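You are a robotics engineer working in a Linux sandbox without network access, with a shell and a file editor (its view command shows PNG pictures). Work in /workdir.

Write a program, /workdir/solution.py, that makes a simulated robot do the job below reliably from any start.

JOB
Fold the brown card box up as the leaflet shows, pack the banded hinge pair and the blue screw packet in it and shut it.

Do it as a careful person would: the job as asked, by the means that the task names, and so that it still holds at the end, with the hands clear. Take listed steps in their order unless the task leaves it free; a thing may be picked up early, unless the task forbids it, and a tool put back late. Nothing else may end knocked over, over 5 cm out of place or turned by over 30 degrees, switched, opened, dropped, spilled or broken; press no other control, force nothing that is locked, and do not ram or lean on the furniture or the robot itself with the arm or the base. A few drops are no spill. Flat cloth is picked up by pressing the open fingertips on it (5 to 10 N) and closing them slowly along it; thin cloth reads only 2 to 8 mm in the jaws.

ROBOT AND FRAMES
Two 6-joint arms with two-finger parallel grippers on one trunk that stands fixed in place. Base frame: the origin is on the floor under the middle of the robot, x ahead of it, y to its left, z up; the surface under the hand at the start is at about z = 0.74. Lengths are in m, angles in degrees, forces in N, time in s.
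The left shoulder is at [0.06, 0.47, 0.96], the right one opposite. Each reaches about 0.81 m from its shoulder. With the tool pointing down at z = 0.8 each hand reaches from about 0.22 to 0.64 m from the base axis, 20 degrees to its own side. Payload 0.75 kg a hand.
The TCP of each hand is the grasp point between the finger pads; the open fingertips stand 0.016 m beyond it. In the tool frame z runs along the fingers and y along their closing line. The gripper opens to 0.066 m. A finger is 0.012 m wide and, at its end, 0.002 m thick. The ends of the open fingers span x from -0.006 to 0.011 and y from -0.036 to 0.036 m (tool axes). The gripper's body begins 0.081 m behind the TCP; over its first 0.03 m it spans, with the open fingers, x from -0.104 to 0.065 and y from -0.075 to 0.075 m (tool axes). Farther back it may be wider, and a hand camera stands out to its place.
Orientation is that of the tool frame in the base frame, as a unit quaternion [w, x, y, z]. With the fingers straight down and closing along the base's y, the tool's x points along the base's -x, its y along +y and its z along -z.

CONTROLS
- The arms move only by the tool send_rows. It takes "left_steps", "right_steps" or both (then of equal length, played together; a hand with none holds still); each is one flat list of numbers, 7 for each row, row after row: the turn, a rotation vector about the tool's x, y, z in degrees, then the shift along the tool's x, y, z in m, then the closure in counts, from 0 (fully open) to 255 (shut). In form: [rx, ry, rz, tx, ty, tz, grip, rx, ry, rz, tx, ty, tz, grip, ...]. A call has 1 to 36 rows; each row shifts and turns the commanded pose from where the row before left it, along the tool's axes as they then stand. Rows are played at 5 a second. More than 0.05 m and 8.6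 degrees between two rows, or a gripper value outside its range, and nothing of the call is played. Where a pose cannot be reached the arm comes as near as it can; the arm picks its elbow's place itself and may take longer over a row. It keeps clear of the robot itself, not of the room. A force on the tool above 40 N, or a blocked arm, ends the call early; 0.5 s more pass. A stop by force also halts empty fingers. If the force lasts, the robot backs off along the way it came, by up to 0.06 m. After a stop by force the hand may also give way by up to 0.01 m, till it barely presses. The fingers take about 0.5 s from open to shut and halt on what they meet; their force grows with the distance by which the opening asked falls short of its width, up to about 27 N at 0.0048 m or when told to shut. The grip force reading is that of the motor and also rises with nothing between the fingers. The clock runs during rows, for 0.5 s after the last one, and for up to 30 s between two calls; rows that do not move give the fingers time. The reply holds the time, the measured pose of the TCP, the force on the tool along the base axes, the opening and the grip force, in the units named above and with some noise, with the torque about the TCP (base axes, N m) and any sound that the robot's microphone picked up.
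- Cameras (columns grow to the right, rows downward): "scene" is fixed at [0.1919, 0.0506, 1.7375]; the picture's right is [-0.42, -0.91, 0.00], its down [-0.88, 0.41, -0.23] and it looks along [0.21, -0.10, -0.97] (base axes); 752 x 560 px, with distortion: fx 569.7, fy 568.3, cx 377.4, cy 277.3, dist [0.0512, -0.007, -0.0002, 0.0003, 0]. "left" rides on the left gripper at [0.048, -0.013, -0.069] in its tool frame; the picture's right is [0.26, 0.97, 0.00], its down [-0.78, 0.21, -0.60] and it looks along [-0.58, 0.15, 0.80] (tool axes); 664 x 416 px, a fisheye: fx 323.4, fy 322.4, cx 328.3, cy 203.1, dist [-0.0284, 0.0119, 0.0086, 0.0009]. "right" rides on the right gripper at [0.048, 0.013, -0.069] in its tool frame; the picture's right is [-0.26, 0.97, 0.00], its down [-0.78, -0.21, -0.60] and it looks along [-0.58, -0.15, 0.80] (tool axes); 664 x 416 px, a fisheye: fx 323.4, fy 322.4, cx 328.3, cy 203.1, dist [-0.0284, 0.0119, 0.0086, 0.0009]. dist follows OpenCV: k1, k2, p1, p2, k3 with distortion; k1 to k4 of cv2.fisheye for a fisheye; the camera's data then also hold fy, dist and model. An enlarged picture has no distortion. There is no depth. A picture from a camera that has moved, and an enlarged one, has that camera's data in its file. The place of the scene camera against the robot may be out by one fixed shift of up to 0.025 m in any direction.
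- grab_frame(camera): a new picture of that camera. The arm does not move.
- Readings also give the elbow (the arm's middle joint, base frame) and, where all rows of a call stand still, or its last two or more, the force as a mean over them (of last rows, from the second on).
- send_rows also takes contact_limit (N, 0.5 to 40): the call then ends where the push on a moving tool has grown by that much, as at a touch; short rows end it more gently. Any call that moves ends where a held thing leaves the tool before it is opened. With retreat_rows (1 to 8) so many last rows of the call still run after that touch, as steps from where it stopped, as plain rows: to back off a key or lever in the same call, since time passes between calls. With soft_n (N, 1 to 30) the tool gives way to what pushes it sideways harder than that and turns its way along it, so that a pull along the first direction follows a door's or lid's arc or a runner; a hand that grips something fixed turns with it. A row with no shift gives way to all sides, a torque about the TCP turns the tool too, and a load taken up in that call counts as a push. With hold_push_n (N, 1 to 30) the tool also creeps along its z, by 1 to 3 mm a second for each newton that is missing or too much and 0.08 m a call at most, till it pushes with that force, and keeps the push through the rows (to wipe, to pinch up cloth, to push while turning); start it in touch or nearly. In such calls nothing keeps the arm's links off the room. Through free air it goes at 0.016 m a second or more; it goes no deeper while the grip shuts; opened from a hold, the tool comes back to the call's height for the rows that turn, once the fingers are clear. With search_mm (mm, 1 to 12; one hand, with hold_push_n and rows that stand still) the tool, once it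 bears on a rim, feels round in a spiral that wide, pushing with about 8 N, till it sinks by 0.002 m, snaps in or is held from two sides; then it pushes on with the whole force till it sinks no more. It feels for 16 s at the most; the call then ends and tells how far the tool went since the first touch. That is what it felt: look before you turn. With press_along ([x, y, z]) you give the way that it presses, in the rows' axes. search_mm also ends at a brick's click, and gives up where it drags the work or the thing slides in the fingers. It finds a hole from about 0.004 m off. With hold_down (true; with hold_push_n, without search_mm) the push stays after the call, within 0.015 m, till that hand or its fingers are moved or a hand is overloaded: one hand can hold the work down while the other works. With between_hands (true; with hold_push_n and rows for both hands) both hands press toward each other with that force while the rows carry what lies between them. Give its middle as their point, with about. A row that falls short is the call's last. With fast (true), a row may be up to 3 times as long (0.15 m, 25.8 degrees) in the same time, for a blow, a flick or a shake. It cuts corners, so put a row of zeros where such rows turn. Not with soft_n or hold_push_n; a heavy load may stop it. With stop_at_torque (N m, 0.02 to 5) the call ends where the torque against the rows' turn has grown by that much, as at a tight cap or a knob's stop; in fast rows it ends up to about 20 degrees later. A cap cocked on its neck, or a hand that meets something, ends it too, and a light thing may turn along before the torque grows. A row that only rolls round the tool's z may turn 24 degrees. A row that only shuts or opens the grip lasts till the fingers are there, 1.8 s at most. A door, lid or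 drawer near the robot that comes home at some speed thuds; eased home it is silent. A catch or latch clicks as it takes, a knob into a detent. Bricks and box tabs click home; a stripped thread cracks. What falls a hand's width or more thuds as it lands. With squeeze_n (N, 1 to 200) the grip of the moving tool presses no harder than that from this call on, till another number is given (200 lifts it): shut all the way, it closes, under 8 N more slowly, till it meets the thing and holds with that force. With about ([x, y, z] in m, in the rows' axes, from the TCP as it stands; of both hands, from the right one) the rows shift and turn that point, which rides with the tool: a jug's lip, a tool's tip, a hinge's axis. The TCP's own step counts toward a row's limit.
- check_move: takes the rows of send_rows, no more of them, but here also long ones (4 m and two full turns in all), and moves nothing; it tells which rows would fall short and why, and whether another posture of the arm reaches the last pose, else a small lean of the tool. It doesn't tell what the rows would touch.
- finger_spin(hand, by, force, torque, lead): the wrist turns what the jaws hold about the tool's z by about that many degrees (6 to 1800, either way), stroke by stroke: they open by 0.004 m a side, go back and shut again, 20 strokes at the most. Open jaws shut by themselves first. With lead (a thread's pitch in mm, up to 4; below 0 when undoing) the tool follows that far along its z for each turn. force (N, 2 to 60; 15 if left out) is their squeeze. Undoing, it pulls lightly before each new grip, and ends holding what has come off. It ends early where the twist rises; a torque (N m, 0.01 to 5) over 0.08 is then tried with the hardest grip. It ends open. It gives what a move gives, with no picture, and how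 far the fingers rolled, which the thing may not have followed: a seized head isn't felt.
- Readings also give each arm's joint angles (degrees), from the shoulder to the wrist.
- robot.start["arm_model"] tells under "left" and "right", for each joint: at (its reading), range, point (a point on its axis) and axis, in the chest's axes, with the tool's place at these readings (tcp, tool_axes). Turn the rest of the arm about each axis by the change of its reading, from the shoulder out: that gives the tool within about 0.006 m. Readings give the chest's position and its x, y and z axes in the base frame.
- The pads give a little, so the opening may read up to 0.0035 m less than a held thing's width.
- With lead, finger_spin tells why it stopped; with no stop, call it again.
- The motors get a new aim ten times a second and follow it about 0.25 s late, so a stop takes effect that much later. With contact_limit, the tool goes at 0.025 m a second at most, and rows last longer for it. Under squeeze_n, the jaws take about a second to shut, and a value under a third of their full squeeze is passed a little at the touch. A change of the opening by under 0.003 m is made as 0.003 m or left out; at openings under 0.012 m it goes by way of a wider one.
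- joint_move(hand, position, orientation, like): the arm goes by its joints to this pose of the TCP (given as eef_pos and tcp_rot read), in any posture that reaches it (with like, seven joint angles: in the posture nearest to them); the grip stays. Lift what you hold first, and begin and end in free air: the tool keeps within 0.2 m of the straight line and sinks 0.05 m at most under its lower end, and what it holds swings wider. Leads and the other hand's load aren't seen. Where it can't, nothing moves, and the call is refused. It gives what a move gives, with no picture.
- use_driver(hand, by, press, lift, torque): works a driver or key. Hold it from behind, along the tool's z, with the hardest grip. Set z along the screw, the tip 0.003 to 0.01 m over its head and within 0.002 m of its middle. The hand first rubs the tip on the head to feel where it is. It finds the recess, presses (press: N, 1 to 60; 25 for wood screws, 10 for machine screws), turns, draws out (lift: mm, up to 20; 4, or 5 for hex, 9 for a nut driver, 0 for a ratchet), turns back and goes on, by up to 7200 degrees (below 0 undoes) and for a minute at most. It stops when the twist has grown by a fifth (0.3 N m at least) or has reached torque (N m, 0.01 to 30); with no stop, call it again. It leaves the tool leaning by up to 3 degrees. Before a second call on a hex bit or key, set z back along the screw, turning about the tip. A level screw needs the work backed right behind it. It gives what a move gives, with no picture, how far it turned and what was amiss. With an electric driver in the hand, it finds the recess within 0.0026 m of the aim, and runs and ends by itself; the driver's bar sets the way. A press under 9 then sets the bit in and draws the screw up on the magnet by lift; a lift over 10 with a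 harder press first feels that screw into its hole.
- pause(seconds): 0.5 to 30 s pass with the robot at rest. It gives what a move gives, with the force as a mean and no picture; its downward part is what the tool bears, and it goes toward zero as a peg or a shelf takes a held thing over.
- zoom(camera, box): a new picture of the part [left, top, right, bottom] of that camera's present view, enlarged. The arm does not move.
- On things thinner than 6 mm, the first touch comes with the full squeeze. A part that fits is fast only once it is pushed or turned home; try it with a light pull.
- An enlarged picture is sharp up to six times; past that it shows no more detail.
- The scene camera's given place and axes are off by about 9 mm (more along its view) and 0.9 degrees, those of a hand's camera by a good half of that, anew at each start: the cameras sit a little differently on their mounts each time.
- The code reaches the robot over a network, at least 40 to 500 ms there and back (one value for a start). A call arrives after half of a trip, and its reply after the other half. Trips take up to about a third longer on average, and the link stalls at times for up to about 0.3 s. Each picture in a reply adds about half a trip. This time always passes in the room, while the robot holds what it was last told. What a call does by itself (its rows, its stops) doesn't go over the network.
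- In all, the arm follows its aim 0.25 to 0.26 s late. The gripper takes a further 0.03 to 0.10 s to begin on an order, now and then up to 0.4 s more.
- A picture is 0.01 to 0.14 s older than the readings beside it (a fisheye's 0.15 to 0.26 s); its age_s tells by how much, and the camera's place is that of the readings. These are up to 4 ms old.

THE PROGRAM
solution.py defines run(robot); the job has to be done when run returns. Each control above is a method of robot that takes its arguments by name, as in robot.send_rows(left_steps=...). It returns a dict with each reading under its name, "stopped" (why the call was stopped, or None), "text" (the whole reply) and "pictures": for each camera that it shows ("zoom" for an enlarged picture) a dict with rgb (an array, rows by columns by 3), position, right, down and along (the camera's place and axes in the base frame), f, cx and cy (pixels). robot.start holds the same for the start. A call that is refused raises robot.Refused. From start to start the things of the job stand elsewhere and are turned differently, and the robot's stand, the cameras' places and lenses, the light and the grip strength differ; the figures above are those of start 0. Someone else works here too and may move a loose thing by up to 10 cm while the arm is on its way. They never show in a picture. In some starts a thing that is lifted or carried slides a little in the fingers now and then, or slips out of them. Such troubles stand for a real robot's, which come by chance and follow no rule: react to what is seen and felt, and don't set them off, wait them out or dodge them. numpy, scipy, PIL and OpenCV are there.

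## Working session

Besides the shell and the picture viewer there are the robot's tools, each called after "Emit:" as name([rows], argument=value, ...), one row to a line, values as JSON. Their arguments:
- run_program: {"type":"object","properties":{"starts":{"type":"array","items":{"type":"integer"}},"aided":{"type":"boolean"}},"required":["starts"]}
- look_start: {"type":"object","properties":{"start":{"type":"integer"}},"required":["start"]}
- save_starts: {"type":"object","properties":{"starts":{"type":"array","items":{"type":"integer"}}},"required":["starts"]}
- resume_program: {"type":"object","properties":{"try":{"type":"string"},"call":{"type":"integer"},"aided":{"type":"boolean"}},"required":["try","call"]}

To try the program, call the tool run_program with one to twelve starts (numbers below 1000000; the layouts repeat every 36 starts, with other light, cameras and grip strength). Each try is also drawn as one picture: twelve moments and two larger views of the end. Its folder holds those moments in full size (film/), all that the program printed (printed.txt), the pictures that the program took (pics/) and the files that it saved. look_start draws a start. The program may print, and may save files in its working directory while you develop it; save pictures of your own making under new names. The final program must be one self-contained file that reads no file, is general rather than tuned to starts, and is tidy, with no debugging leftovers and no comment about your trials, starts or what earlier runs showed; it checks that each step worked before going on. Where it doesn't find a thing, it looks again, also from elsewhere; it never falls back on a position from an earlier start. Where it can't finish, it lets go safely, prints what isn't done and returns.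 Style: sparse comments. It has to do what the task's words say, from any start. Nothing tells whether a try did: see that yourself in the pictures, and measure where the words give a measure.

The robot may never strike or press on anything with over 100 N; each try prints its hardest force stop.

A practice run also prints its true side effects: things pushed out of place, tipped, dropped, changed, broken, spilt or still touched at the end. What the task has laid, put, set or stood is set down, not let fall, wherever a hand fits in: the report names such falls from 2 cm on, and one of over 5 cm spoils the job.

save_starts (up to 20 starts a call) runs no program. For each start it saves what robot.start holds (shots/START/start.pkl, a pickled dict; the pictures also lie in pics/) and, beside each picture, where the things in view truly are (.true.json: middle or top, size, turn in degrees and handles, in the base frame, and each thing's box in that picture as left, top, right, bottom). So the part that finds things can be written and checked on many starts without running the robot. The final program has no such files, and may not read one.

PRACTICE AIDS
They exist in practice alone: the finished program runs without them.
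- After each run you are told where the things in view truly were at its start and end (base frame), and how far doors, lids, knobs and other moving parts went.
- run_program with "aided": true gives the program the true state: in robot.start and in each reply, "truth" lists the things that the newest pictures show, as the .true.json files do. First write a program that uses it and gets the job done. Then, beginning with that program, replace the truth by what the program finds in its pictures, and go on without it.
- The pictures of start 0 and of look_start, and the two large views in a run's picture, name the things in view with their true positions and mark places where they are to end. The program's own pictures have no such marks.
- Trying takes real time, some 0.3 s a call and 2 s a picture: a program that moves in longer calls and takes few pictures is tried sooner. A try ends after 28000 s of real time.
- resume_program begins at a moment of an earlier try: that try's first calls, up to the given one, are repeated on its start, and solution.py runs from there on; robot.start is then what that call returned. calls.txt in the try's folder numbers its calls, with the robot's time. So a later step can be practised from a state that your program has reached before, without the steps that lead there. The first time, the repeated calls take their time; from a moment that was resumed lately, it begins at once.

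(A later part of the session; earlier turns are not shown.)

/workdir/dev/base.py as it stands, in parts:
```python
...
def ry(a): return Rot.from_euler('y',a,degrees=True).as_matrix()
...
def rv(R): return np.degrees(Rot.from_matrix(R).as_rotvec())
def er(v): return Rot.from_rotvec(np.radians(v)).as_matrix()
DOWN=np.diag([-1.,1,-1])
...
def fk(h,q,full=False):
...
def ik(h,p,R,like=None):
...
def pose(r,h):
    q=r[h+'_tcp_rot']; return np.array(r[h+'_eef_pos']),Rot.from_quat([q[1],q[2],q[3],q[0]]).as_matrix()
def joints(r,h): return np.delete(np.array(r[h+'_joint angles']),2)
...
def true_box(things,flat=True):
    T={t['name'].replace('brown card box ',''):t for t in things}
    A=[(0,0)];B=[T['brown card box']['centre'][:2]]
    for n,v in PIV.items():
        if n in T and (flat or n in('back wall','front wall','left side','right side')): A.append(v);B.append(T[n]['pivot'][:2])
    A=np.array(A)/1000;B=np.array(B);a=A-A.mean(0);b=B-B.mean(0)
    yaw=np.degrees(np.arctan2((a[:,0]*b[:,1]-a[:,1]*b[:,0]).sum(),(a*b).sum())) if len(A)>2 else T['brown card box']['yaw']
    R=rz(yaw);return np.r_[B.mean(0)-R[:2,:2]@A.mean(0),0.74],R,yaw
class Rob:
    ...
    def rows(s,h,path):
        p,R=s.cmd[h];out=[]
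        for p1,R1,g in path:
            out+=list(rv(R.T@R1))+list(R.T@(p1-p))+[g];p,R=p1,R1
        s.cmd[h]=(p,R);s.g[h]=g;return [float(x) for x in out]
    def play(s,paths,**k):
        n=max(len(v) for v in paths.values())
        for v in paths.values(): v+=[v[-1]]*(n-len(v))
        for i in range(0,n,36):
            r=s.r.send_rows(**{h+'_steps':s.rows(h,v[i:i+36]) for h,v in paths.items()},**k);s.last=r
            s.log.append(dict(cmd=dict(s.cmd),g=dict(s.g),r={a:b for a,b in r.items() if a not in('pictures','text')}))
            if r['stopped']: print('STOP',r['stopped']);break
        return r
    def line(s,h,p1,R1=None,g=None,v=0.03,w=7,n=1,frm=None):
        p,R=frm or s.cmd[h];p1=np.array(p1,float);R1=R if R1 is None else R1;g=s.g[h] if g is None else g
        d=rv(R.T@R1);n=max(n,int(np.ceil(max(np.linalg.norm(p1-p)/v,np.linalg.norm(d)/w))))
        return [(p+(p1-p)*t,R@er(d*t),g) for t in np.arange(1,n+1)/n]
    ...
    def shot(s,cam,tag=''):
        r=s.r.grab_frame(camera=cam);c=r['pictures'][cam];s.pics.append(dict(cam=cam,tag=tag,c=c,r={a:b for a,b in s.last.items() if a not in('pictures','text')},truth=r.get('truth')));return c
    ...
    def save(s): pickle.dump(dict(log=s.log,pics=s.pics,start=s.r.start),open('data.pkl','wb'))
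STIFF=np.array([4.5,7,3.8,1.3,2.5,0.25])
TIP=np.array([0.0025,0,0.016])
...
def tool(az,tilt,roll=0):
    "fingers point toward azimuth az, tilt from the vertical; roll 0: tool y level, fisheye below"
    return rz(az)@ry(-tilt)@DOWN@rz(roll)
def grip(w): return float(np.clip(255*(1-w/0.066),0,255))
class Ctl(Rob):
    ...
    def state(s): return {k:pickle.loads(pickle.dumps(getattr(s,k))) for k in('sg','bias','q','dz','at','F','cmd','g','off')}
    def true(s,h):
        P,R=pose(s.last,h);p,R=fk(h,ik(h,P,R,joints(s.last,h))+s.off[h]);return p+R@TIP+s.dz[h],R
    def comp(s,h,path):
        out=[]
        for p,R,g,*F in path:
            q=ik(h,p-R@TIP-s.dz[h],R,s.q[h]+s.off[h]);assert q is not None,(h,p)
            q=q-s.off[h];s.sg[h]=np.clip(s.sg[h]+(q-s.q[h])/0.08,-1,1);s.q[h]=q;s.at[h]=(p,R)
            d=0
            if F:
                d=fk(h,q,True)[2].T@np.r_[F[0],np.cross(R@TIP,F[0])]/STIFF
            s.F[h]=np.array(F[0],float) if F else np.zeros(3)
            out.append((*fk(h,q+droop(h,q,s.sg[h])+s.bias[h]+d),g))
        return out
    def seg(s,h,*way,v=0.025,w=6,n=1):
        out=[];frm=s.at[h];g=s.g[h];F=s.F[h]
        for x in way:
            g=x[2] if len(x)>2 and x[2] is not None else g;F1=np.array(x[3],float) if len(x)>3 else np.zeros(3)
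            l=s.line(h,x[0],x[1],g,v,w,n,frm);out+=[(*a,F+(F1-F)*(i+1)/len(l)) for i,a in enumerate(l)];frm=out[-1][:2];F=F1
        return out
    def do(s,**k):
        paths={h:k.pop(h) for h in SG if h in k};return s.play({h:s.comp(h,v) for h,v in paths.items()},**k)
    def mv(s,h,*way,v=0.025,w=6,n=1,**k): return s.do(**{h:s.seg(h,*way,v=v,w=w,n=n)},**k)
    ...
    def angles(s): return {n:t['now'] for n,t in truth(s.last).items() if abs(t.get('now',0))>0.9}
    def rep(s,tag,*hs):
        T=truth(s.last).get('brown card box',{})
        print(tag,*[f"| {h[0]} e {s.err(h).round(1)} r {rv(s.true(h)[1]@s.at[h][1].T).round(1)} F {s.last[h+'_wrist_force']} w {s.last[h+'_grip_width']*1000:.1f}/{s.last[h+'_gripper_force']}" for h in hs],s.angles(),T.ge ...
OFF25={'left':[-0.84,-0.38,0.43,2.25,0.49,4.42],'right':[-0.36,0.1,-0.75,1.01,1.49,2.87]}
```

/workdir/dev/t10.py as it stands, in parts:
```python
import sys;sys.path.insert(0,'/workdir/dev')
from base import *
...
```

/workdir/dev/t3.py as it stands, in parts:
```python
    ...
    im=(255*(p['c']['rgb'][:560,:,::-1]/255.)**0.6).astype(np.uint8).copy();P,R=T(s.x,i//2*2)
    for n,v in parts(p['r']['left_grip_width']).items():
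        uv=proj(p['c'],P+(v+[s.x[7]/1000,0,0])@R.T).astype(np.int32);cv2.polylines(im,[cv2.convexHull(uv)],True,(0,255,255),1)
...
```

```bash
cd /workdir; cat runs/012_start25/printed.txt
```

```text
hover | l e [ 0.8 -1.   0.5] r [-0.2  0.   0.1] F [1.9, -1.0, 0.9] w 65.9/0.1 {} [0.354, 0.162, 0.741] 1.0
touch | l e [ 0.2 -1.   0.8] r [-0.2 -0.1  0.1] F [0.2, -0.4, 2.3] w 65.9/0.0 {} [0.354, 0.162, 0.741] 1.0
[0.09, 0.14, -0.01]
press | l e [ 0.1 -1.1  0.5] r [-0.2 -0.1  0.1] F [6.2, -3.4, 18.6] w 65.6/0.1 {} [0.354, 0.162, 0.741] 1.0
[0.11, 0.76, 0.03]
close | l e [-0.5 -0.9  0.9] r [-0.2  0.   0. ] F [7.5, -5.8, 5.7] w 57.2/5.2 {} [0.354, 0.162, 0.741] 1.0
roll 5 | l e [-1.2 -0.   0.5] r [-0.1  0.2  0.4] F [6.5, -5.0, 6.9] w 55.6/5.1 {'right side': 8.2} [0.353, 0.162, 0.741] 2.0
roll 15 | l e [-4.1  0.3 -1.1] r [0.1 0.7 0.5] F [3.9, -3.8, 6.1] w 45.6/0.1 {} [0.352, 0.162, 0.741] 2.0
roll 28 | l e [-7.8  4.  -8.5] r [0.5 1.3 0.3] F [3.0, -3.5, -0.6] w 14.3/0.1 {} [0.359, 0.163, 0.741] 3.0
roll 40 | l e [ -9.    5.4 -13.3] r [0.7 2.  0.8] F [0.7, -0.4, 0.9] w 0.0/2.3 {} [0.359, 0.163, 0.741] 3.0
open | l e [1.9 5.5 2.5] r [ 0.4 -0.3  0.3] F [5.4, 2.1, 18.7] w 63.5/0.0 {} [0.351, 0.164, 0.741] 2.0
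up | l e [-3.   1.9 -4.6] r [ 0.5  0.8 -0.1] F [1.1, -0.5, -3.6] w 65.9/0.0 {} [0.347, 0.164, 0.741] 2.0
later | l e [-2.6  1.2 -2.3] r [ 0.3  0.5 -0. ] F [1.7, -0.4, -2.3] w 65.9/0.1 {} [0.347, 0.164, 0.741] 2.0
```

```bash
cd /workdir; python - <<'E'
s=open('dev/base.py').read()
old=s[s.index("            q=q-s.off[h];s.sg[h]"):s.index("            s.F[h]=np.array(F[0],float) if F")]
new='''            q=q-s.off[h];d=0
            if F: d=fk(h,q,True)[2].T@np.r_[F[0],np.cross(R@TIP,F[0])]/STIFF
            s.sg[h]=np.clip(s.sg[h]+(q-s.q[h]+np.clip(d*0.2,-.15,.15))/0.08,-1,1);s.q[h]=q;s.at[h]=(p,R)
'''
open('dev/base.py','w').write(s.replace(old,new))
E
cat > solution.py <<'E'
import sys;sys.path.insert(0,'/workdir/dev')
from base import *
def run(robot):
    b=Ctl(robot,OFF25);h='left';bc,bR,yaw=true_box(robot.start['truth'])
    B=lambda x,y,z: bc+bR@[x/1000,y/1000,z/1000]
    b.do(left=b.seg('left',(np.array([.3,.5,1.0]),DOWN)),right=b.seg('right',(np.array([.3,-.3,1.0]),DOWN)));b.shot('scene')
    R0=bR@tool(-90,0);xi=73.5
    def P(phi,w,z=3):
        R=bR@ry(-phi)@tool(-90,0);return B(xi,0,z)+R[:,1]*w/2000,R
    a=-2.8
    b.mv(h,P(a,66,40));b.mv(h,P(a,66,8),v=.008);b.rep('hover',h)
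    b.mv(h,P(a,66,3),v=.002);b.rep('touch',h);print(b.last['left_moment'])
    F=[0,0,-25]
    b.mv(h,(*P(a,66),0,F),n=3);b.rep('press',h);print(b.last['left_moment'])
    b.mv(h,(*P(a,62),255,F),n=3,squeeze_n=14);b.rep('close',h);print(b.last['left_moment'])
    for phi in (0,3,6,9,12,16,20,30,40):
        b.mv(h,(*P(phi,60),255,F),w=3);b.rep(f'roll {phi}',h);print(b.last['left_moment'])
        if b.last['left_grip_width']<0.045: break
    b.mv(h,(*P(phi,61),0,F),n=3);b.rep('open',h)
    b.mv(h,(*P(phi,61,40),0));b.rep('up',h)
    b.save()
E
```

```text
(no output)
```

Emit:
run_program(starts=[25], aided=true)

```text
start 25: the program crashed; ended at 23 s after 17 calls; force stops 0; side effects: pk box right side is still touched; picture: runs/013_start25/film.png
truly, at the start (base frame, m): brown card box middle [0.354, 0.162, 0.741], turned 1.0 degrees; banded hinge pair middle [0.326, -0.119, 0.749], turned -51.0 degrees; brown card box inside top [0.354, 0.164, 0.743], turned 1.0 degrees; blue screw packet middle [0.49, -0.056, 0.751], turned 145.0 degrees; steel rod middle [0.337, -0.268, 0.809], turned -90.0 degrees; brown card box back wall middle [0.352, 0.259, 0.741], turned to -0.0 degrees (shut 90.0, open 0.0); brown card box inner wall middle [0.358, 0.009, 0.741], turned to -0.0 degrees (shut 90.0, open 0.0); brown card box right back ear middle [0.463, 0.261, 0.741], turned to 0.0 degrees (shut 90.0, open 0.0); brown card box right side middle [0.466, 0.164, 0.741], turned to -0.0 degrees (shut 90.0, open 0.0); brown card box wall top middle [0.357, 0.037, 0.741], turned to -0.0 degrees (shut 90.0, open 0.0); lugged wing middle [0.405, -0.304, 0.805], turned 90.0 degrees; brown card box front wall middle [0.356, 0.065, 0.741], turned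 to -0.0 degrees (shut 90.0, open 0.0); brown card box lid middle [0.35, 0.35, 0.741], turned to -0.0 degrees (shut 90.0, open 0.0); brass finial middle [0.274, -0.268, 0.769], turned -90.0 degrees; brown card box right lid wing middle [0.451, 0.355, 0.741], turned to 0.0 degrees (shut 90.0, open 0.0); brown card box left front ear middle [0.245, 0.062, 0.741], turned to -0.0 degrees (shut 90.0, open 0.0)
truly, at the end (base frame, m): brown card box middle [0.337, 0.164, 0.742], turned 2.0 degrees; banded hinge pair middle [0.326, -0.119, 0.749], turned -51.0 degrees; brown card box inside top [0.337, 0.166, 0.743], turned 2.0 degrees; blue screw packet middle [0.49, -0.056, 0.751], turned 145.0 degrees; brown card box right side middle [0.448, 0.168, 0.744], turned to 5.9 degrees (shut 90.0, open 0.0); brown card box right back ear middle [0.445, 0.264, 0.744], turned to 0.2 degrees (shut 90.0, open 0.0); brown card box right front ear middle [0.451, 0.071, 0.744], turned to 0.1 degrees (shut 90.0, open 0.0); brown card box back wall middle [0.333, 0.261, 0.742], turned to 0.1 degrees (shut 90.0, open 0.0); brown card box front wall middle [0.34, 0.067, 0.742], turned to 0.2 degrees (shut 90.0, open 0.0); brown card box wall top middle [0.341, 0.039, 0.742], turned to -0.1 degrees (shut 90.0, open 0.0); brown card box inner wall middle [0.342, 0.011, 0.742], turned to -0.0 degrees (shut 90.0, open 0.0); brown card box right lid wing middle [0.431, 0.359, 0.742], turned to 0.1 degrees (shut 90.0, open 0.0); steel rod middle [0.337, -0.268, 0.809], turned -90.0 degrees; brown card box lid middle [0.33, 0.352, 0.742], turned to -0.1 degrees (shut 90.0, open 0.0); brown card box left side middle [0.225, 0.16, 0.742], turned to 0.1 degrees (shut 90.0, open 0.0); black coil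 spring middle [0.337, -0.328, 0.791], turned -90.0 degrees
truly, parts that move: brown card box back wall turns from 90 (shut) to 0 (open) degrees: -0 at the start, -0 to 0.1 on the way, 0.1 at the end; brown card box inner wall turns from 90 (shut) to 0 (open) degrees: -0 at the start, -0 to -0 on the way, -0 at the end; brown card box right back ear turns from 90 (shut) to 0 (open) degrees: 0 at the start, 0 to 0.2 on the way, 0.2 at the end; brown card box right side turns from 90 (shut) to 0 (open) degrees: -0 at the start, -0 to 21.1 on the way, 5.9 at the end; brown card box wall top turns from 90 (shut) to 0 (open) degrees: -0 at the start, -0.1 to -0 on the way, -0.1 at the end; brown card box front wall turns from 90 (shut) to 0 (open) degrees: -0 at the start, -0 to 0.3 on the way, 0.2 at the end; brown card box lid turns from 90 (shut) to 0 (open) degrees: -0 at the start, -0.1 to -0 on the way, -0.1 at the end; brown card box right lid wing turns from 90 (shut) to 0 (open) degrees: 0 at the start, 0 to 0.1 on the way, 0.1 at the end
31, 0.04]
roll 3 | l e [-2.3  3.3  0.4] r [0.  0.2 0.4] F [9.0, -4.3, 10.2] w 48.9/12.9 {'right side': 5.3} [0.347, 0.163, 0.741] 3.0
[0.05, 0.39, 0.05]
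roll 6 | l e [-2.3  3.3  0.1] r [0.1 0.4 0.3] F [8.9, -4.4, 11.2] w 47.5/11.4 {'right side': 7.6} [0.346, 0.164, 0.741] 3.0
[0.03, 0.39, -0.01]
roll 9 | l e [-3.5  3.9 -0.2] r [0.  0.6 0.5] F [8.8, -5.8, 11.2] w 47.3/12.8 {'right side': 10.5} [0.345, 0.164, 0.741] 3.0
[0.1, 0.37, 0.03]
roll 12 | l e [-3.5  3.7 -0.8] r [0.1 0.6 0.5] F [7.7, -4.7, 11.8] w 47.3/13.0 {'right side': 13.3} [0.345, 0.164, 0.741] 3.0
[0.11, 0.48, 0.1]
roll 16 | l e [-3.5  3.9 -0.9] r [-0.1  0.7  0.4] F [7.9, -4.8, 9.8] w 47.3/12.8 {'right side': 17.1} [0.345, 0.164, 0.741] 3.0
[0.09, 0.43, 0.02]
roll 20 | l e [-3.8  3.8 -1.1] r [-0.1  0.6  0.5] F [7.5, -3.5, 11.4] w 47.3/12.2 {'right side': 21.1} [0.345, 0.164, 0.741] 3.0
[0.15, 0.4, 0.04]
STOP stopped in row 4 (left hand): the held thing left the tool; the commanded pose is now the measured one
roll 30 | l e [-10.    7.8  -7.1] r [0.4 1.4 1.1] F [0.2, -1.0, 0.9] w 20.5/0.1 {'right side': 6.2} [0.347, 0.164, 0.741] 3.0
[0.09, -0.01, 0.03]
open | l e [-2.8  6.2  2.2] r [-0.1  0.4  0.7] F [-0.2, 5.0, 19.8] w 64.3/0.1 {'right side': 5.9} [0.337, 0.164, 0.742] 2.0
Traceback (most recent call last):
  File "solution.py", line 20, in run
    b.mv(h,(*P(phi,61,40),0));b.rep('up',h)
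    ~~~~^^^^^^^^^^^^^^^^^^^^^
  File "/workdir/dev/base.py", line 130, in mv
    def mv(s,h,*way,v=0.025,w=6,n=1,**k): return s.do(**{h:s.seg(h,*way,v=v,w=w,n=n)},**k)
                                                 ~~~~^^^^^^^^^^^^^^^^^^^^^^^^^^^^^^^^^^^^^
  File "/workdir/dev/base.py", line 129, in do
    paths={h:k.pop(h) for h in SG if h in k};return s.play({h:s.comp(h,v) for h,v in paths.items()},**k)
                                                    ~~~~~~^^^^^^^^^^^^^^^^^^^^^^^^^^^^^^^^^^^^^^^^^^^^^^
  File "/workdir/dev/base.py", line 78, in play
    r=s.r.send_rows(**{h+'_steps':s.rows(h,v[i:i+36]) for h,v in paths.items()},**k);s.last=r
Refused: row 1 steps farther than a row can; nothing moved
```

```bash
cd /workdir; cat runs/013_start25/printed.txt | head -14; cat runs/013_start25/calls.txt | cut -c1-200; ls runs/013_start25/film
```

```text
hover | l e [ 0.2 -0.8  0.6] r [-0.  -0.1 -0.2] F [1.9, -1.0, 0.9] w 65.9/0.1 {} [0.354, 0.162, 0.741] 1.0
touch | l e [-0.3 -1.   1.4] r [-0.1 -0.  -0.2] F [1.3, 0.2, 6.5] w 65.9/0.1 {} [0.354, 0.162, 0.741] 1.0
[0.12, -0.1, 0.04]
press | l e [-0.  -0.9  1. ] r [-0.  -0.3 -0.2] F [3.2, -2.9, 25.6] w 65.9/0.1 {} [0.354, 0.162, 0.741] 1.0
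[0.1, -0.83, 0.03]
close | l e [ 2.  -0.6  0.9] r [-0.3 -0.4 -0.5] F [12.2, -6.0, 23.9] w 58.1/13.0 {} [0.357, 0.162, 0.741] 1.0
[0.2, 0.38, -0.18]
roll 0 | l e [-2.5  3.1  0.8] r [0.1 0.1 0.4] F [6.1, -2.4, 7.6] w 51.3/6.3 {'right side': 2.4} [0.348, 0.163, 0.742] 3.0
[-0.05, 0.31, 0.04]
roll 3 | l e [-2.3  3.3  0.4] r [0.  0.2 0.4] F [9.0, -4.3, 10.2] w 48.9/12.9 {'right side': 5.3} [0.347, 0.163, 0.741] 3.0
[0.05, 0.39, 0.05]
roll 6 | l e [-2.3  3.3  0.1] r [0.1 0.4 0.3] F [8.9, -4.4, 11.2] w 47.5/11.4 {'right side': 7.6} [0.346, 0.164, 0.741] 3.0
[0.03, 0.39, -0.01]
roll 9 | l e [-3.5  3.9 -0.2] r [0.  0.6 0.5] F [8.8, -5.8, 11.2] w 47.3/12.8 {'right side': 10.5} [0.345, 0.164, 0.741] 3.0
1 3.0 s send_rows
2 3.0 s grab_frame
3 7.2 s send_rows
4 8.8 s send_rows
5 10.0 s send_rows
6 11.1 s send_rows
7 12.3 s send_rows
8 13.6 s send_rows
9 14.6 s send_rows
10 15.7 s send_rows
11 17.0 s send_rows
12 18.1 s send_rows
13 19.0 s send_rows
14 20.0 s send_rows
15 22.1 s send_rows
16 23.2 s send_rows
00_0s.png
01_0s.png
02_3s.png
03_3s.png
04_9s.png
05_9s.png
06_15s.png
07_15s.png
08_20s.png
09_20s.png
10_23s.png
11_23s.png
```

View /workdir/runs/013_start25/film.png

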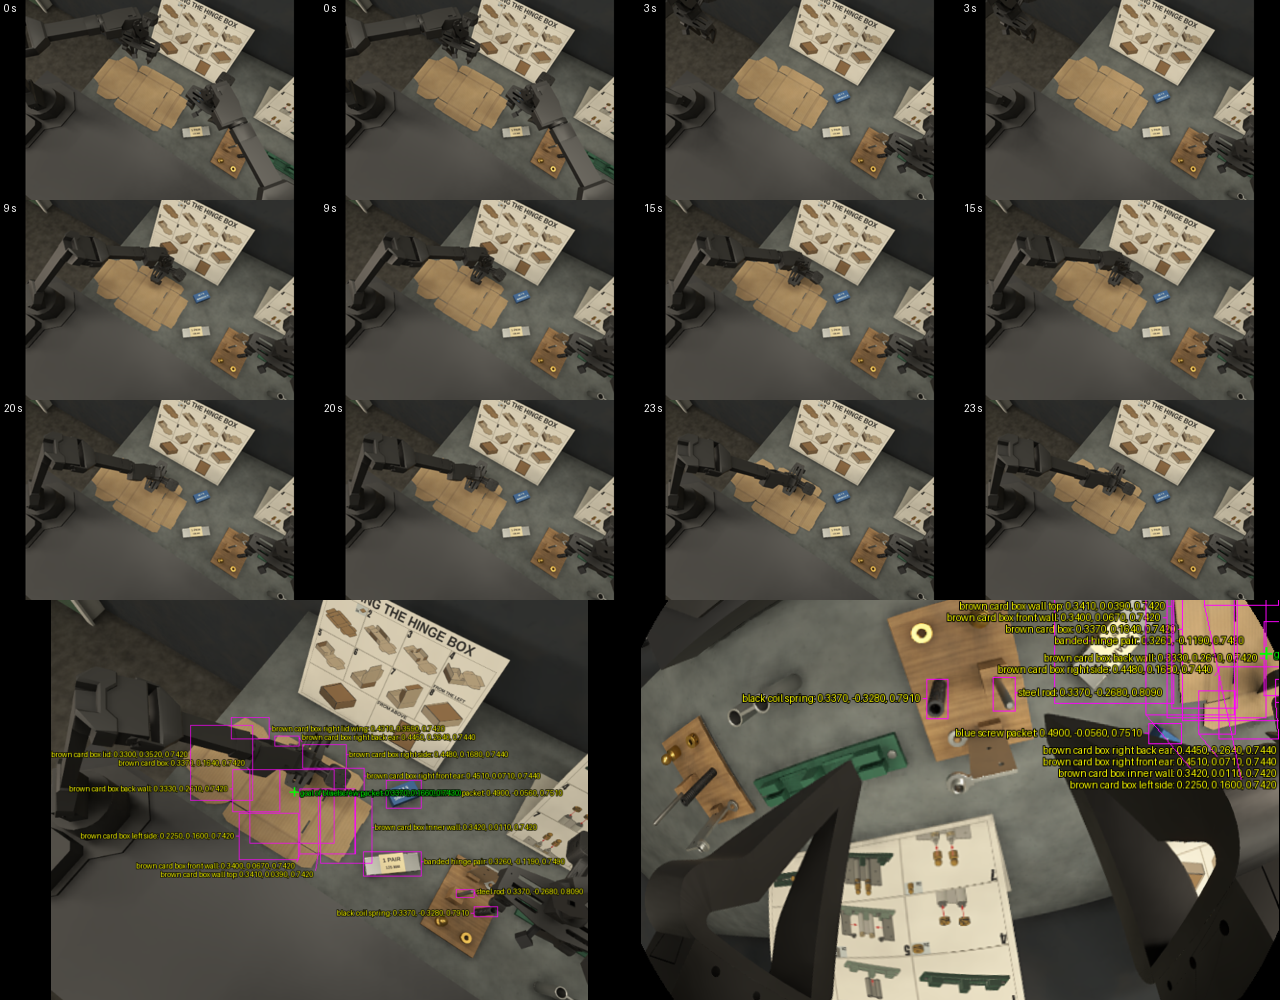

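```bash
cd /workdir; python - <<'E'
s=open('dev/base.py').read()
s=s.replace("""            if r['stopped']: print('STOP',r['stopped']);break""","""            if r['stopped']:
                print('STOP',r['stopped'])
                for h in paths: s.sync(h)
                break""")
s=s.replace("""    def line(s,h""","""    def sync(s,h): s.cmd[h]=pose(s.last,h)
    def line(s,h""")
s=s.replace("""    def comp(s,h,path):""","""    def sync(s,h):
        s.cmd[h]=pose(s.last,h);s.q[h]=ik(h,*s.cmd[h],joints(s.last,h));s.at[h]=s.true(h);s.F[h]=np.zeros(3)
    def comp(s,h,path):""")
s=s.replace("""        p,R=s.cmd[h];out=[]
        for p1,R1,g in path:
            out+=""","""        p,R=s.cmd[h];out=[]
        for p1,R1,g in path:
            d=rv(R.T@R1);k=max(np.linalg.norm(d)/8.4,np.linalg.norm(p1-p)/.049,1);p1=p+(p1-p)/k;R1=R@er(d/k)
            out+=""")
open('dev/base.py','w').write(s)
E
cat > solution.py <<'E'
import sys;sys.path.insert(0,'/workdir/dev')
from base import *
def run(robot):
    b=Ctl(robot,OFF25);h='left';bc,bR,yaw=true_box(robot.start['truth'])
    B=lambda x,y,z: bc+bR@[x/1000,y/1000,z/1000]
    b.do(left=b.seg('left',(np.array([.3,.5,1.0]),DOWN)),right=b.seg('right',(np.array([.3,-.3,1.0]),DOWN)));b.shot('scene')
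    def P(phi,w,z=3,xi=86.):
        R=bR@ry(-phi)@tool(-90,0);return B(xi,0,z)+R[:,1]*w/2000,R
    a=-2.6;g=grip(.056)
    b.mv(h,(*P(a,56,40,83),g));b.mv(h,P(a,56,8,83),v=.008);b.rep('hover',h)
    F=[0,0,-20]
    b.mv(h,P(a,56,3,83),(*P(a,56,3,83),g,F),v=.002,n=2);b.rep('press',h);print(b.last['left_moment'])
    b.mv(h,(*P(a,50),255,F),n=2,squeeze_n=12);b.rep('close',h);print(b.last['left_moment'])
    for phi in (5,15,25,35,45):
        b.mv(h,(*P(phi,49),255,F),w=3);b.rep(f'roll {phi}',h)
        if b.last['left_grip_width']<0.04: return
    def stroke(w0,phi,w1):
        b.mv(h,(*P(0,w0),grip(w0/1000),F),w=5);b.rep('back',h)
        b.mv(h,(*P(0,w0-8),255,F),n=2);b.rep('close',h);w=b.last['left_grip_width']*1000
        b.mv(h,(*P(phi,w),255,F),w=3);b.rep('rolled',h)
    b.mv(h,(*P(45,56),grip(.056),F),n=2);b.rep('open',h)
    b.last=robot.pause(seconds=5);b.rep('later',h)
    stroke(56,35,0)
    b.mv(h,(*P(35,56),grip(.056),F),n=2);b.rep('open',h)
    b.last=robot.pause(seconds=5);b.rep('later',h)
    stroke(50,10,0)
    for phi in (10,20,30,40):
        b.mv(h,(*P(phi,5),255,F),w=3);b.rep(f'fold {phi}',h)
        b.mv(h,(*P(phi,40),grip(.04),F),n=3);b.rep('open',h)
        b.last=robot.pause(seconds=5);b.rep('later',h)
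    b.mv(h,(*P(20,40),grip(.04),F));b.mv(h,P(20,40,80));b.rep('up',h)
    b.save()
E
```

```text
(no output)
```

Emit:
run_program(starts=[25], aided=true)

```text
start 25: the program ran to its end; ended at 85 s after 35 calls; force stops 0; side effects: none; picture: runs/014_start25/film.png
truly, at the start (base frame, m): brown card box middle [0.354, 0.162, 0.741], turned 1.0 degrees; banded hinge pair middle [0.326, -0.119, 0.749], turned -51.0 degrees; brown card box inside top [0.354, 0.164, 0.743], turned 1.0 degrees; blue screw packet middle [0.49, -0.056, 0.751], turned 145.0 degrees; steel rod middle [0.337, -0.268, 0.809], turned -90.0 degrees; brown card box back wall middle [0.352, 0.259, 0.741], turned to -0.0 degrees (shut 90.0, open 0.0); brown card box inner wall middle [0.358, 0.009, 0.741], turned to -0.0 degrees (shut 90.0, open 0.0); brown card box right back ear middle [0.463, 0.261, 0.741], turned to 0.0 degrees (shut 90.0, open 0.0); brown card box right side middle [0.466, 0.164, 0.741], turned to -0.0 degrees (shut 90.0, open 0.0); brown card box wall top middle [0.357, 0.037, 0.741], turned to -0.0 degrees (shut 90.0, open 0.0); lugged wing middle [0.405, -0.304, 0.805], turned 90.0 degrees; brown card box front wall middle [0.356, 0.065, 0.741], turned to -0.0 degrees (shut 90.0, open 0.0); brown card box lid middle [0.35, 0.35, 0.741], turned to -0.0 degrees (shut 90.0, open 0.0); brass finial middle [0.274, -0.268, 0.769], turned -90.0 degrees; brown card box right lid wing middle [0.451, 0.355, 0.741], turned to 0.0 degrees (shut 90.0, open 0.0); brown card box left front ear middle [0.245, 0.062, 0.741], turned to -0.0 degrees (shut 90.0, open 0.0)
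truly, at the end (base frame, m): brown card box middle [0.345, 0.168, 0.742], turned 2.0 degrees; banded hinge pair middle [0.326, -0.119, 0.749], turned -51.0 degrees; brown card box inside top [0.345, 0.169, 0.743], turned 2.0 degrees; blue screw packet middle [0.49, -0.056, 0.751], turned 145.0 degrees; brown card box right side middle [0.452, 0.172, 0.756], turned to 35.3 degrees (shut 90.0, open 0.0); brown card box right front ear middle [0.456, 0.074, 0.756], turned to -0.0 degrees (shut 90.0, open 0.0); brown card box right back ear middle [0.448, 0.268, 0.756], turned to 0.0 degrees (shut 90.0, open 0.0); brown card box front wall middle [0.349, 0.071, 0.742], turned to 0.0 degrees (shut 90.0, open 0.0); brown card box back wall middle [0.341, 0.264, 0.742], turned to 0.0 degrees (shut 90.0, open 0.0); brown card box wall top middle [0.35, 0.043, 0.742], turned to -0.0 degrees (shut 90.0, open 0.0); brown card box inner wall middle [0.351, 0.015, 0.742], turned to -0.0 degrees (shut 90.0, open 0.0); brown card box right lid wing middle [0.438, 0.363, 0.742], turned to 0.0 degrees (shut 90.0, open 0.0); steel rod middle [0.337, -0.268, 0.809], turned -90.0 degrees; brown card box left side middle [0.234, 0.163, 0.742], turned to 0.1 degrees (shut 90.0, open 0.0); brown card box lid middle [0.338, 0.356, 0.742], turned to -0.0 degrees (shut 90.0, open 0.0); black coil spring middle [0.337, -0.328, 0.791], turned -90.0 degrees
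truly, parts that move: brown card box back wall turns from 90 (shut) to 0 (open) degrees: -0 at the start, -0 to 0.2 on the way, 0 at the end; brown card box inner wall turns from 90 (shut) to 0 (open) degrees: -0 at the start, -0 to -0 on the way, -0 at the end; brown card box right back ear turns from 90 (shut) to 0 (open) degrees: 0 at the start, 0 to 0.1 on the way, 0 at the end; brown card box right side turns from 90 (shut) to 0 (open) degrees: -0 at the start, -0 to 65.7 on the way, 35.3 at the end; brown card box wall top turns from 90 (shut) to 0 (open) degrees: -0 at the start, -0 to -0 on the way, -0 at the end; brown card box front wall turns from 90 (shut) to 0 (open) degrees: -0 at the start, -0 to 0.3 on the way, 0 at the end; brown card box lid turns from 90 (shut) to 0 (open) degrees: -0 at the start, -0.2 to -0 on the way, -0 at the end; brown card box right lid wing turns from 90 (shut) to 0 (open) degrees: 0 at the start, 0 to 0 on the way, 0 at the end
741] 2.0
rolled | l e [-3.9  0.6  1.2] r [-0.3  0.4  0.1] F [-1.7, 0.0, 21.5] w 44.3/9.9 {'right side': 53.9} [0.353, 0.163, 0.741] 2.0
open | l e [-5.1  0.7  1. ] r [-0.1  0.4  0. ] F [-5.7, 4.5, 20.2] w 54.8/0.0 {'right side': 22.3} [0.352, 0.164, 0.741] 2.0
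later | l e [-4.5  0.3  0.9] r [-0.1  0.4  0.1] F [-7.6, 4.6, 21.7] w 55.1/0.1 {'right side': 22.3} [0.353, 0.164, 0.741] 2.0
back | l e [-1.8  1.2  0.4] r [-0.1  0.2  0.1] F [-1.2, 2.0, 15.1] w 51.6/0.0 {'right side': 22.2} [0.353, 0.164, 0.741] 2.0
close | l e [-1.4  1.   0.7] r [-0.3  0.3  0.2] F [7.7, -4.9, 9.4] w 44.0/9.3 {'right side': 22.3} [0.353, 0.164, 0.741] 2.0
rolled | l e [-3.   0.9  0.9] r [-0.4  0.5  0.2] F [5.8, -4.0, 10.0] w 43.5/9.5 {'right side': 32.5} [0.353, 0.164, 0.741] 2.0
fold 10 | l e [3.  3.6 4.7] r [-0.4 -0.2  0.5] F [8.0, -3.1, 10.4] w 42.7/9.2 {'right side': 33.9} [0.34, 0.166, 0.741] 2.0
open | l e [-10.3   1.4   0.7] r [ 0.4  1.4 -0.2] F [-12.3, 6.9, 22.7] w 42.9/10.5 {'right side': 32.3} [0.343, 0.166, 0.741] 1.0
later | l e [-8.8  0.8  0.8] r [ 0.4  1.3 -0.2] F [-9.3, 5.7, 21.9] w 42.7/9.8 {'right side': 32.3} [0.345, 0.165, 0.741] 1.0
fold 20 | l e [3.9 1.6 8.3] r [-0.8 -0.7  0.3] F [8.2, -4.9, 12.5] w 42.4/10.1 {'right side': 44.7} [0.343, 0.164, 0.741] 2.0
open | l e [-8.9  0.1  1.4] r [ 0.   0.8 -0.2] F [-13.2, 7.3, 25.1] w 42.7/9.6 {'right side': 43.2} [0.345, 0.165, 0.741] 1.0
later | l e [-7.4 -0.4  1.4] r [ 0.   0.7 -0.2] F [-10.4, 4.3, 23.9] w 42.4/10.3 {'right side': 43.3} [0.347, 0.164, 0.741] 1.0
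fold 30 | l e [ 6.5 -0.7 11.4] r [-0.7 -1.  -0.5] F [9.1, -4.8, 17.0] w 42.4/10.1 {'right side': 55.3} [0.347, 0.164, 0.741] 1.0
open | l e [-7.7 -1.   2. ] r [-0.2  0.4  0.1] F [-12.2, 5.1, 23.4] w 42.4/9.9 {'right side': 54.0} [0.348, 0.164, 0.741] 1.0
later | l e [-6.4 -1.2  2. ] r [-0.1  0.4  0.1] F [-10.6, 4.5, 22.5] w 42.4/9.6 {'right side': 54.0} [0.349, 0.164, 0.741] 1.0
fold 40 | l e [ 6.7 -1.6 14. ] r [-0.7 -1.  -0.4] F [6.6, -0.5, 26.2] w 42.1/9.6 {'right side': 65.7} [0.35, 0.164, 0.741] 1.0
open | l e [-6.1 -1.7  2.7] r [-0.7  0.4 -0.4] F [-5.3, 0.7, 12.5] w 42.1/9.5 {'right side': 64.4} [0.35, 0.164, 0.741] 1.0
later | l e [-5.2 -1.4  2.7] r [-0.8  0.5 -0.2] F [-4.3, 1.2, 9.0] w 41.8/9.0 {'right side': 64.3} [0.351, 0.163, 0.741] 1.0
STOP stopped in row 3 (left hand): the held thing left the tool; the commanded pose is now the measured one
up | l e [0. 0. 0.] r [0. 0. 0.] F [0.1, 1.1, -2.7] w 39.2/0.0 {'right side': 35.3} [0.345, 0.168, 0.742] 2.0
```

```bash
cd /workdir; cat runs/014_start25/printed.txt | head -16
```

```text
hover | l e [-0.1 -0.  -0. ] r [-0.   0.3  0.1] F [1.0, 0.5, 1.0] w 55.9/0.1 {} [0.354, 0.162, 0.741] 1.0
press | l e [ 0.2 -0.   0.3] r [-0.2 -0.1 -0. ] F [6.3, -3.9, 19.4] w 56.2/0.4 {} [0.354, 0.162, 0.741] 1.0
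[0.17, 0.1, 0.07]
close | l e [-1.5  0.3  0.3] r [-0.2  0.2 -0. ] F [2.3, -0.4, 16.2] w 50.2/10.2 {} [0.356, 0.162, 0.741] 1.0
[-0.09, 0.12, -0.01]
roll 5 | l e [-1.9  1.   0.9] r [-0.4  0.3  0.3] F [6.3, -3.4, 9.3] w 50.0/9.8 {'right side': 7.7} [0.355, 0.162, 0.741] 2.0
roll 15 | l e [-2.7  1.4  1.1] r [-0.1  0.3  0.5] F [6.8, -5.0, 9.7] w 48.6/10.1 {'right side': 17.8} [0.354, 0.162, 0.741] 2.0
roll 25 | l e [-3.2  1.4  1.1] r [-0.3  0.5  0.2] F [5.7, -4.1, 8.8] w 47.0/9.3 {'right side': 27.3} [0.353, 0.162, 0.741] 2.0
roll 35 | l e [-3.8  1.   1.1] r [-0.4  0.5  0.3] F [-3.3, -0.2, 21.2] w 47.0/10.1 {'right side': 37.3} [0.353, 0.163, 0.741] 2.0
roll 45 | l e [-4.3  0.4  1. ] r [-0.4  0.7  0.2] F [-3.3, 1.5, 21.1] w 46.7/10.3 {'right side': 47.0} [0.353, 0.162, 0.741] 2.0
open | l e [-5.3  0.5  0.1] r [ 0.1  0.3 -0.6] F [0.8, -3.4, 22.4] w 53.2/0.0 {'right side': 18.6} [0.353, 0.163, 0.741] 2.0
later | l e [-5.2  0.3  0.1] r [ 0.6  0.4 -1.1] F [-0.4, -1.8, 20.4] w 53.5/0.0 {'right side': 18.6} [0.352, 0.163, 0.741] 2.0
back | l e [-3.2  1.8  0.4] r [0.  0.2 0. ] F [-3.7, 2.3, 17.1] w 55.6/0.0 {'right side': 18.3} [0.352, 0.163, 0.741] 2.0
close | l e [-3.5  1.4  0.2] r [0.2 0.5 0.2] F [3.4, -3.1, 9.9] w 45.4/9.5 {'right side': 18.0} [0.353, 0.163, 0.741] 2.0
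rolled | l e [-3.9  0.6  1.2] r [-0.3  0.4  0.1] F [-1.7, 0.0, 21.5] w 44.3/9.9 {'right side': 53.9} [0.353, 0.163, 0.741] 2.0
open | l e [-5.1  0.7  1. ] r [-0.1  0.4  0. ] F [-5.7, 4.5, 20.2] w 54.8/0.0 {'right side': 22.3} [0.352, 0.164, 0.741] 2.0
```

```bash
cd /workdir; cat > dev/tape.py <<'E'
"""Dev only: records a try's replies, and on resume_program replays them so the program regains its own state."""
import pickle, os, sys, glob, builtins, numpy as np, cv2, copy
def pack(r):
    r=dict(r);r['pictures']={k:{**c,'rgb':cv2.imencode('.png',c['rgb'],[cv2.IMWRITE_PNG_COMPRESSION,1])[1]} for k,c in r.get('pictures',{}).items()};return r
def unpack(r):
    r=dict(r);r['pictures']={k:{**c,'rgb':cv2.imdecode(c['rgb'],1)} for k,c in r['pictures'].items()};return r
def load(run):
    f=open(glob.glob(f'/workdir/runs/{run}*/tape.pkl')[0],'rb');out=[]
    while 1:
        try: out.append(pickle.load(f))
        except EOFError: return out
class Tape:
    def __init__(s,robot,old=None):
        s.robot=robot;s.old=old or [];s.n=0;s.out=open('tape.pkl','wb') if robot else None;s.say=builtins.print;s.warned=False
        if robot:
            s.Refused=robot.Refused
            if robot.start['t']>0:
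                run,n=open('/workdir/dev/resume.txt').read().split();s.old=load(run)[:int(n)+1]
                assert abs(s.old[-1][2]['t']-robot.start['t'])<0.6,(s.old[-1][2]['t'],robot.start['t'])
                builtins.print=lambda *a,**k: s.say(*a,**k) if s.n>=len(s.old)-1 else None
        else: s.Refused=RuntimeError
        s.start=unpack(s.old[0][2]) if s.old else robot.start
        s.keep('start',{},s.start)
    def keep(s,name,k,r):
        if s.out: pickle.dump((name,k,pack(r)),s.out);s.out.flush()
    def __getattr__(s,name):
        def call(**k):
            if s.n+1<len(s.old):
                s.n+=1;n0,k0,r=s.old[s.n];assert n0==name,(s.n,n0,name)
                for a in k:
                    if a.endswith('steps') and not s.warned and (a not in k0 or len(k[a])!=len(k0[a]) or np.abs(np.array(k[a])-k0[a]).max()>1e-3): s.say('REPLAY DIFFERS at call',s.n);s.warned=True
                if s.out: pickle.dump((n0,k0,r),s.out)
                return unpack(r)
            if not s.robot: raise SystemExit('tape ends')
            r=getattr(s.robot,name)(**k);s.n+=1;s.keep(name,k,r);return r
        return call
E
cat > solution.py <<'E'
import sys;sys.path.insert(0,'/workdir/dev')
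from base import *
from tape import Tape
def run(robot):
    robot=Tape(robot)
    b=Ctl(robot,OFF25);h='left';bc,bR,yaw=true_box(robot.start['truth'])
    B=lambda x,y,z: bc+bR@[x/1000,y/1000,z/1000]
    b.do(left=b.seg('left',(np.array([.3,.5,1.0]),DOWN)),right=b.seg('right',(np.array([.3,-.3,1.0]),DOWN)));b.shot('scene')
    def P(phi,w,z=3,xi=86.):
        R=bR@ry(-phi)@tool(-90,0);return B(xi,0,z)+R[:,1]*w/2000,R
    def ang(t): print(robot.n,round(b.last['t']),t,b.last['left_grip_width'],b.last['left_gripper_force'],b.angles())
    def wait(t): b.last=robot.pause(seconds=t)
    a=-2.6;g=grip(.056)
    b.mv(h,(*P(a,56,40,83),g));b.mv(h,P(a,56,8,83),v=.008)
    F=[0,0,-20]
    b.mv(h,P(a,56,3,83),(*P(a,56,3,83),g,F),v=.002,n=2)
    b.mv(h,(*P(a,50),255,F),n=2,squeeze_n=12)
    b.mv(h,(*P(50,48),255,F),w=4);ang('rolled')
    wait(30);ang('held')
    b.mv(h,(*P(50,56),grip(.056),F),n=2);ang('open')
    for k,phi in enumerate((50,50,50)):
        b.mv(h,(*P(0,54),grip(.054),F),w=5);ang('back')
        w=50*np.cos(np.radians(b.angles()['right side']))
        b.mv(h,(*P(0,w),255,F),n=2);ang('close');w=b.last['left_grip_width']*1000
        if w<10: break
        b.mv(h,(*P(phi,w),255,F),w=4);ang('rolled')
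        b.mv(h,(*P(phi,54),grip(.054),F),n=2);ang('open')
    for phi,t in((10,0),(10,30),(20,0),(30,0),(30,0),(40,0),(40,30)):
        b.mv(h,(*P(0,40),grip(.04),F),w=5)
        b.mv(h,(*P(0,4),255,F),n=4,squeeze_n=25);b.mv(h,(*P(phi,4),255,F),w=4);ang(f'fold {phi}')
        if t: wait(t);ang('held')
        b.mv(h,(*P(phi,54),grip(.054),F),n=4);ang('open')
    wait(30);ang('later')
    b.mv(h,(*P(20,54),grip(.054),F));b.mv(h,P(20,54,80));ang('up')
E
```

```text
(no output)
```

Emit:
run_program(starts=[25], aided=true)

```text
start 25: the program ran to its end; ended at 218 s after 54 calls; force stops 0; side effects: none; picture: runs/015_start25/film.png
truly, at the start (base frame, m): brown card box middle [0.354, 0.162, 0.741], turned 1.0 degrees; banded hinge pair middle [0.326, -0.119, 0.749], turned -51.0 degrees; brown card box inside top [0.354, 0.164, 0.743], turned 1.0 degrees; blue screw packet middle [0.49, -0.056, 0.751], turned 145.0 degrees; steel rod middle [0.337, -0.268, 0.809], turned -90.0 degrees; brown card box back wall middle [0.352, 0.259, 0.741], turned to -0.0 degrees (shut 90.0, open 0.0); brown card box inner wall middle [0.358, 0.009, 0.741], turned to -0.0 degrees (shut 90.0, open 0.0); brown card box right back ear middle [0.463, 0.261, 0.741], turned to 0.0 degrees (shut 90.0, open 0.0); brown card box right side middle [0.466, 0.164, 0.741], turned to -0.0 degrees (shut 90.0, open 0.0); brown card box wall top middle [0.357, 0.037, 0.741], turned to -0.0 degrees (shut 90.0, open 0.0); lugged wing middle [0.405, -0.304, 0.805], turned 90.0 degrees; brown card box front wall middle [0.356, 0.065, 0.741], turned to -0.0 degrees (shut 90.0, open 0.0); brown card box lid middle [0.35, 0.35, 0.741], turned to -0.0 degrees (shut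 90.0, open 0.0); brass finial middle [0.274, -0.268, 0.769], turned -90.0 degrees; brown card box right lid wing middle [0.451, 0.355, 0.741], turned to 0.0 degrees (shut 90.0, open 0.0); brown card box left front ear middle [0.245, 0.062, 0.741], turned to -0.0 degrees (shut 90.0, open 0.0)
truly, at the end (base frame, m): brown card box middle [0.351, 0.172, 0.741], turned 2.0 degrees; banded hinge pair middle [0.326, -0.119, 0.749], turned -51.0 degrees; brown card box inside top [0.351, 0.174, 0.743], turned 2.0 degrees; blue screw packet middle [0.49, -0.056, 0.751], turned 145.0 degrees; brown card box right side middle [0.446, 0.175, 0.765], turned to 70.1 degrees (shut 90.0, open 0.0); brown card box right front ear middle [0.449, 0.078, 0.765], turned to -0.0 degrees (shut 90.0, open 0.0); brown card box right back ear middle [0.442, 0.271, 0.765], turned to 0.0 degrees (shut 90.0, open 0.0); brown card box front wall middle [0.354, 0.075, 0.742], turned to 0.3 degrees (shut 90.0, open 0.0); brown card box back wall middle [0.347, 0.269, 0.741], turned to 0.0 degrees (shut 90.0, open 0.0); brown card box wall top middle [0.355, 0.047, 0.742], turned to -0.2 degrees (shut 90.0, open 0.0); brown card box inner wall middle [0.356, 0.019, 0.742], turned to -0.1 degrees (shut 90.0, open 0.0); steel rod middle [0.337, -0.268, 0.809], turned -90.0 degrees; leaflet middle [0.687, 0.115, 0.873], turned -90.0 degrees; brown card box right lid wing middle [0.445, 0.366, 0.742], turned to 0.9 degrees (shut 90.0, open 0.0); black coil spring middle [0.337, -0.328, 0.791], turned -90.0 degrees; lugged wing middle [0.405, -0.304, 0.805], turned 90.0 degrees
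truly, parts that move: brown card box back wall turns from 90 (shut) to 0 (open) degrees: -0 at the start, -0 to 0.5 on the way, 0 at the end; brown card box inner wall turns from 90 (shut) to 0 (open) degrees: -0 at the start, -0.1 to -0 on the way, -0.1 at the end; brown card box right back ear turns from 90 (shut) to 0 (open) degrees: 0 at the start, 0 to 0.1 on the way, 0 at the end; brown card box right side turns from 90 (shut) to 0 (open) degrees: -0 at the start, -0 to 131.1 on the way, 70.1 at the end; brown card box wall top turns from 90 (shut) to 0 (open) degrees: -0 at the start, -0.2 to -0 on the way, -0.2 at the end; brown card box front wall turns from 90 (shut) to 0 (open) degrees: -0 at the start, -0 to 0.9 on the way, 0.3 at the end; brown card box lid turns from 90 (shut) to 0 (open) degrees: -0 at the start, -0.2 to -0 on the way, -0 at the end; brown card box right lid wing turns from 90 (shut) to 0 (open) degrees: 0 at the start, 0 to 1 on the way, 0.9 at the end
7 20 rolled 0.047 9.6 {'right side': 51.5}
8 50 held 0.0467 9.7 {'right side': 52.0}
9 51 open 0.0532 0.1 {'right side': 27.4}
10 54 back 0.0554 0.1 {'right side': 26.1}
11 55 close 0.0424 8.6 {'right side': 26.1}
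12 59 rolled 0.0405 9.6 {'right side': 77.2}
13 60 open 0.0518 0.1 {'right side': 37.0}
14 62 back 0.0537 0.4 {'right side': 37.0}
15 63 close 0.0421 0.1 {'right side': 37.0}
16 67 rolled 0.0157 9.1 {'right side': 115.6}
17 68 open 0.0527 0.1 {'right side': 58.2}
18 70 back 0.0543 0.1 {'right side': 58.2}
19 72 close 0.0381 0.0 {'right side': 58.1}
20 75 rolled 0.0024 14.5 {'right side': 131.1}
21 76 open 0.0521 0.0 {'right side': 68.3}
24 82 fold 10 0.0278 19.0 {'right side': 40.5, 'right lid wing': 1.0}
25 83 open 0.0548 2.9 {'right side': 45.5, 'right lid wing': 1.0}
28 87 fold 10 0.0019 23.3 {'right side': 97.4, 'right lid wing': 1.0}
29 118 held 0.0019 22.6 {'right side': 98.2, 'right lid wing': 1.0}
30 119 open 0.0548 2.6 {'right side': 60.6, 'right lid wing': 1.0}
33 123 fold 20 0.0019 33.0 {'right side': 106.0, 'right lid wing': 1.0}
34 125 open 0.054 1.3 {'right side': 60.7, 'right lid wing': 1.0}
37 130 fold 30 0.0022 24.0 {'right side': 113.9}
38 131 open 0.0529 0.0 {'right side': 60.7}
41 137 fold 30 0.0019 31.7 {'right side': 114.2}
42 138 open 0.0537 0.1 {'right side': 60.7}
45 144 fold 40 0.0022 28.9 {'right side': 122.5}
46 146 open 0.0529 0.0 {'right side': 62.3}
49 153 fold 40 0.0022 25.6 {'right side': 122.4}
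50 183 held 0.0022 25.2 {'right side': 123.6}
51 185 open 0.0537 0.1 {'right side': 70.2}
52 215 later 0.054 0.0 {'right side': 70.1}
54 218 up 0.0543 0.0 {'right side': 70.1}
```

```bash
cd /workdir; cat runs/015_start25/printed.txt | head -24
```

```text
7 20 rolled 0.047 9.6 {'right side': 51.5}
8 50 held 0.0467 9.7 {'right side': 52.0}
9 51 open 0.0532 0.1 {'right side': 27.4}
10 54 back 0.0554 0.1 {'right side': 26.1}
11 55 close 0.0424 8.6 {'right side': 26.1}
12 59 rolled 0.0405 9.6 {'right side': 77.2}
13 60 open 0.0518 0.1 {'right side': 37.0}
14 62 back 0.0537 0.4 {'right side': 37.0}
15 63 close 0.0421 0.1 {'right side': 37.0}
16 67 rolled 0.0157 9.1 {'right side': 115.6}
17 68 open 0.0527 0.1 {'right side': 58.2}
18 70 back 0.0543 0.1 {'right side': 58.2}
19 72 close 0.0381 0.0 {'right side': 58.1}
20 75 rolled 0.0024 14.5 {'right side': 131.1}
21 76 open 0.0521 0.0 {'right side': 68.3}
24 82 fold 10 0.0278 19.0 {'right side': 40.5, 'right lid wing': 1.0}
25 83 open 0.0548 2.9 {'right side': 45.5, 'right lid wing': 1.0}
28 87 fold 10 0.0019 23.3 {'right side': 97.4, 'right lid wing': 1.0}
29 118 held 0.0019 22.6 {'right side': 98.2, 'right lid wing': 1.0}
30 119 open 0.0548 2.6 {'right side': 60.6, 'right lid wing': 1.0}
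33 123 fold 20 0.0019 33.0 {'right side': 106.0, 'right lid wing': 1.0}
34 125 open 0.054 1.3 {'right side': 60.7, 'right lid wing': 1.0}
37 130 fold 30 0.0022 24.0 {'right side': 113.9}
38 131 open 0.0529 0.0 {'right side': 60.7}
```

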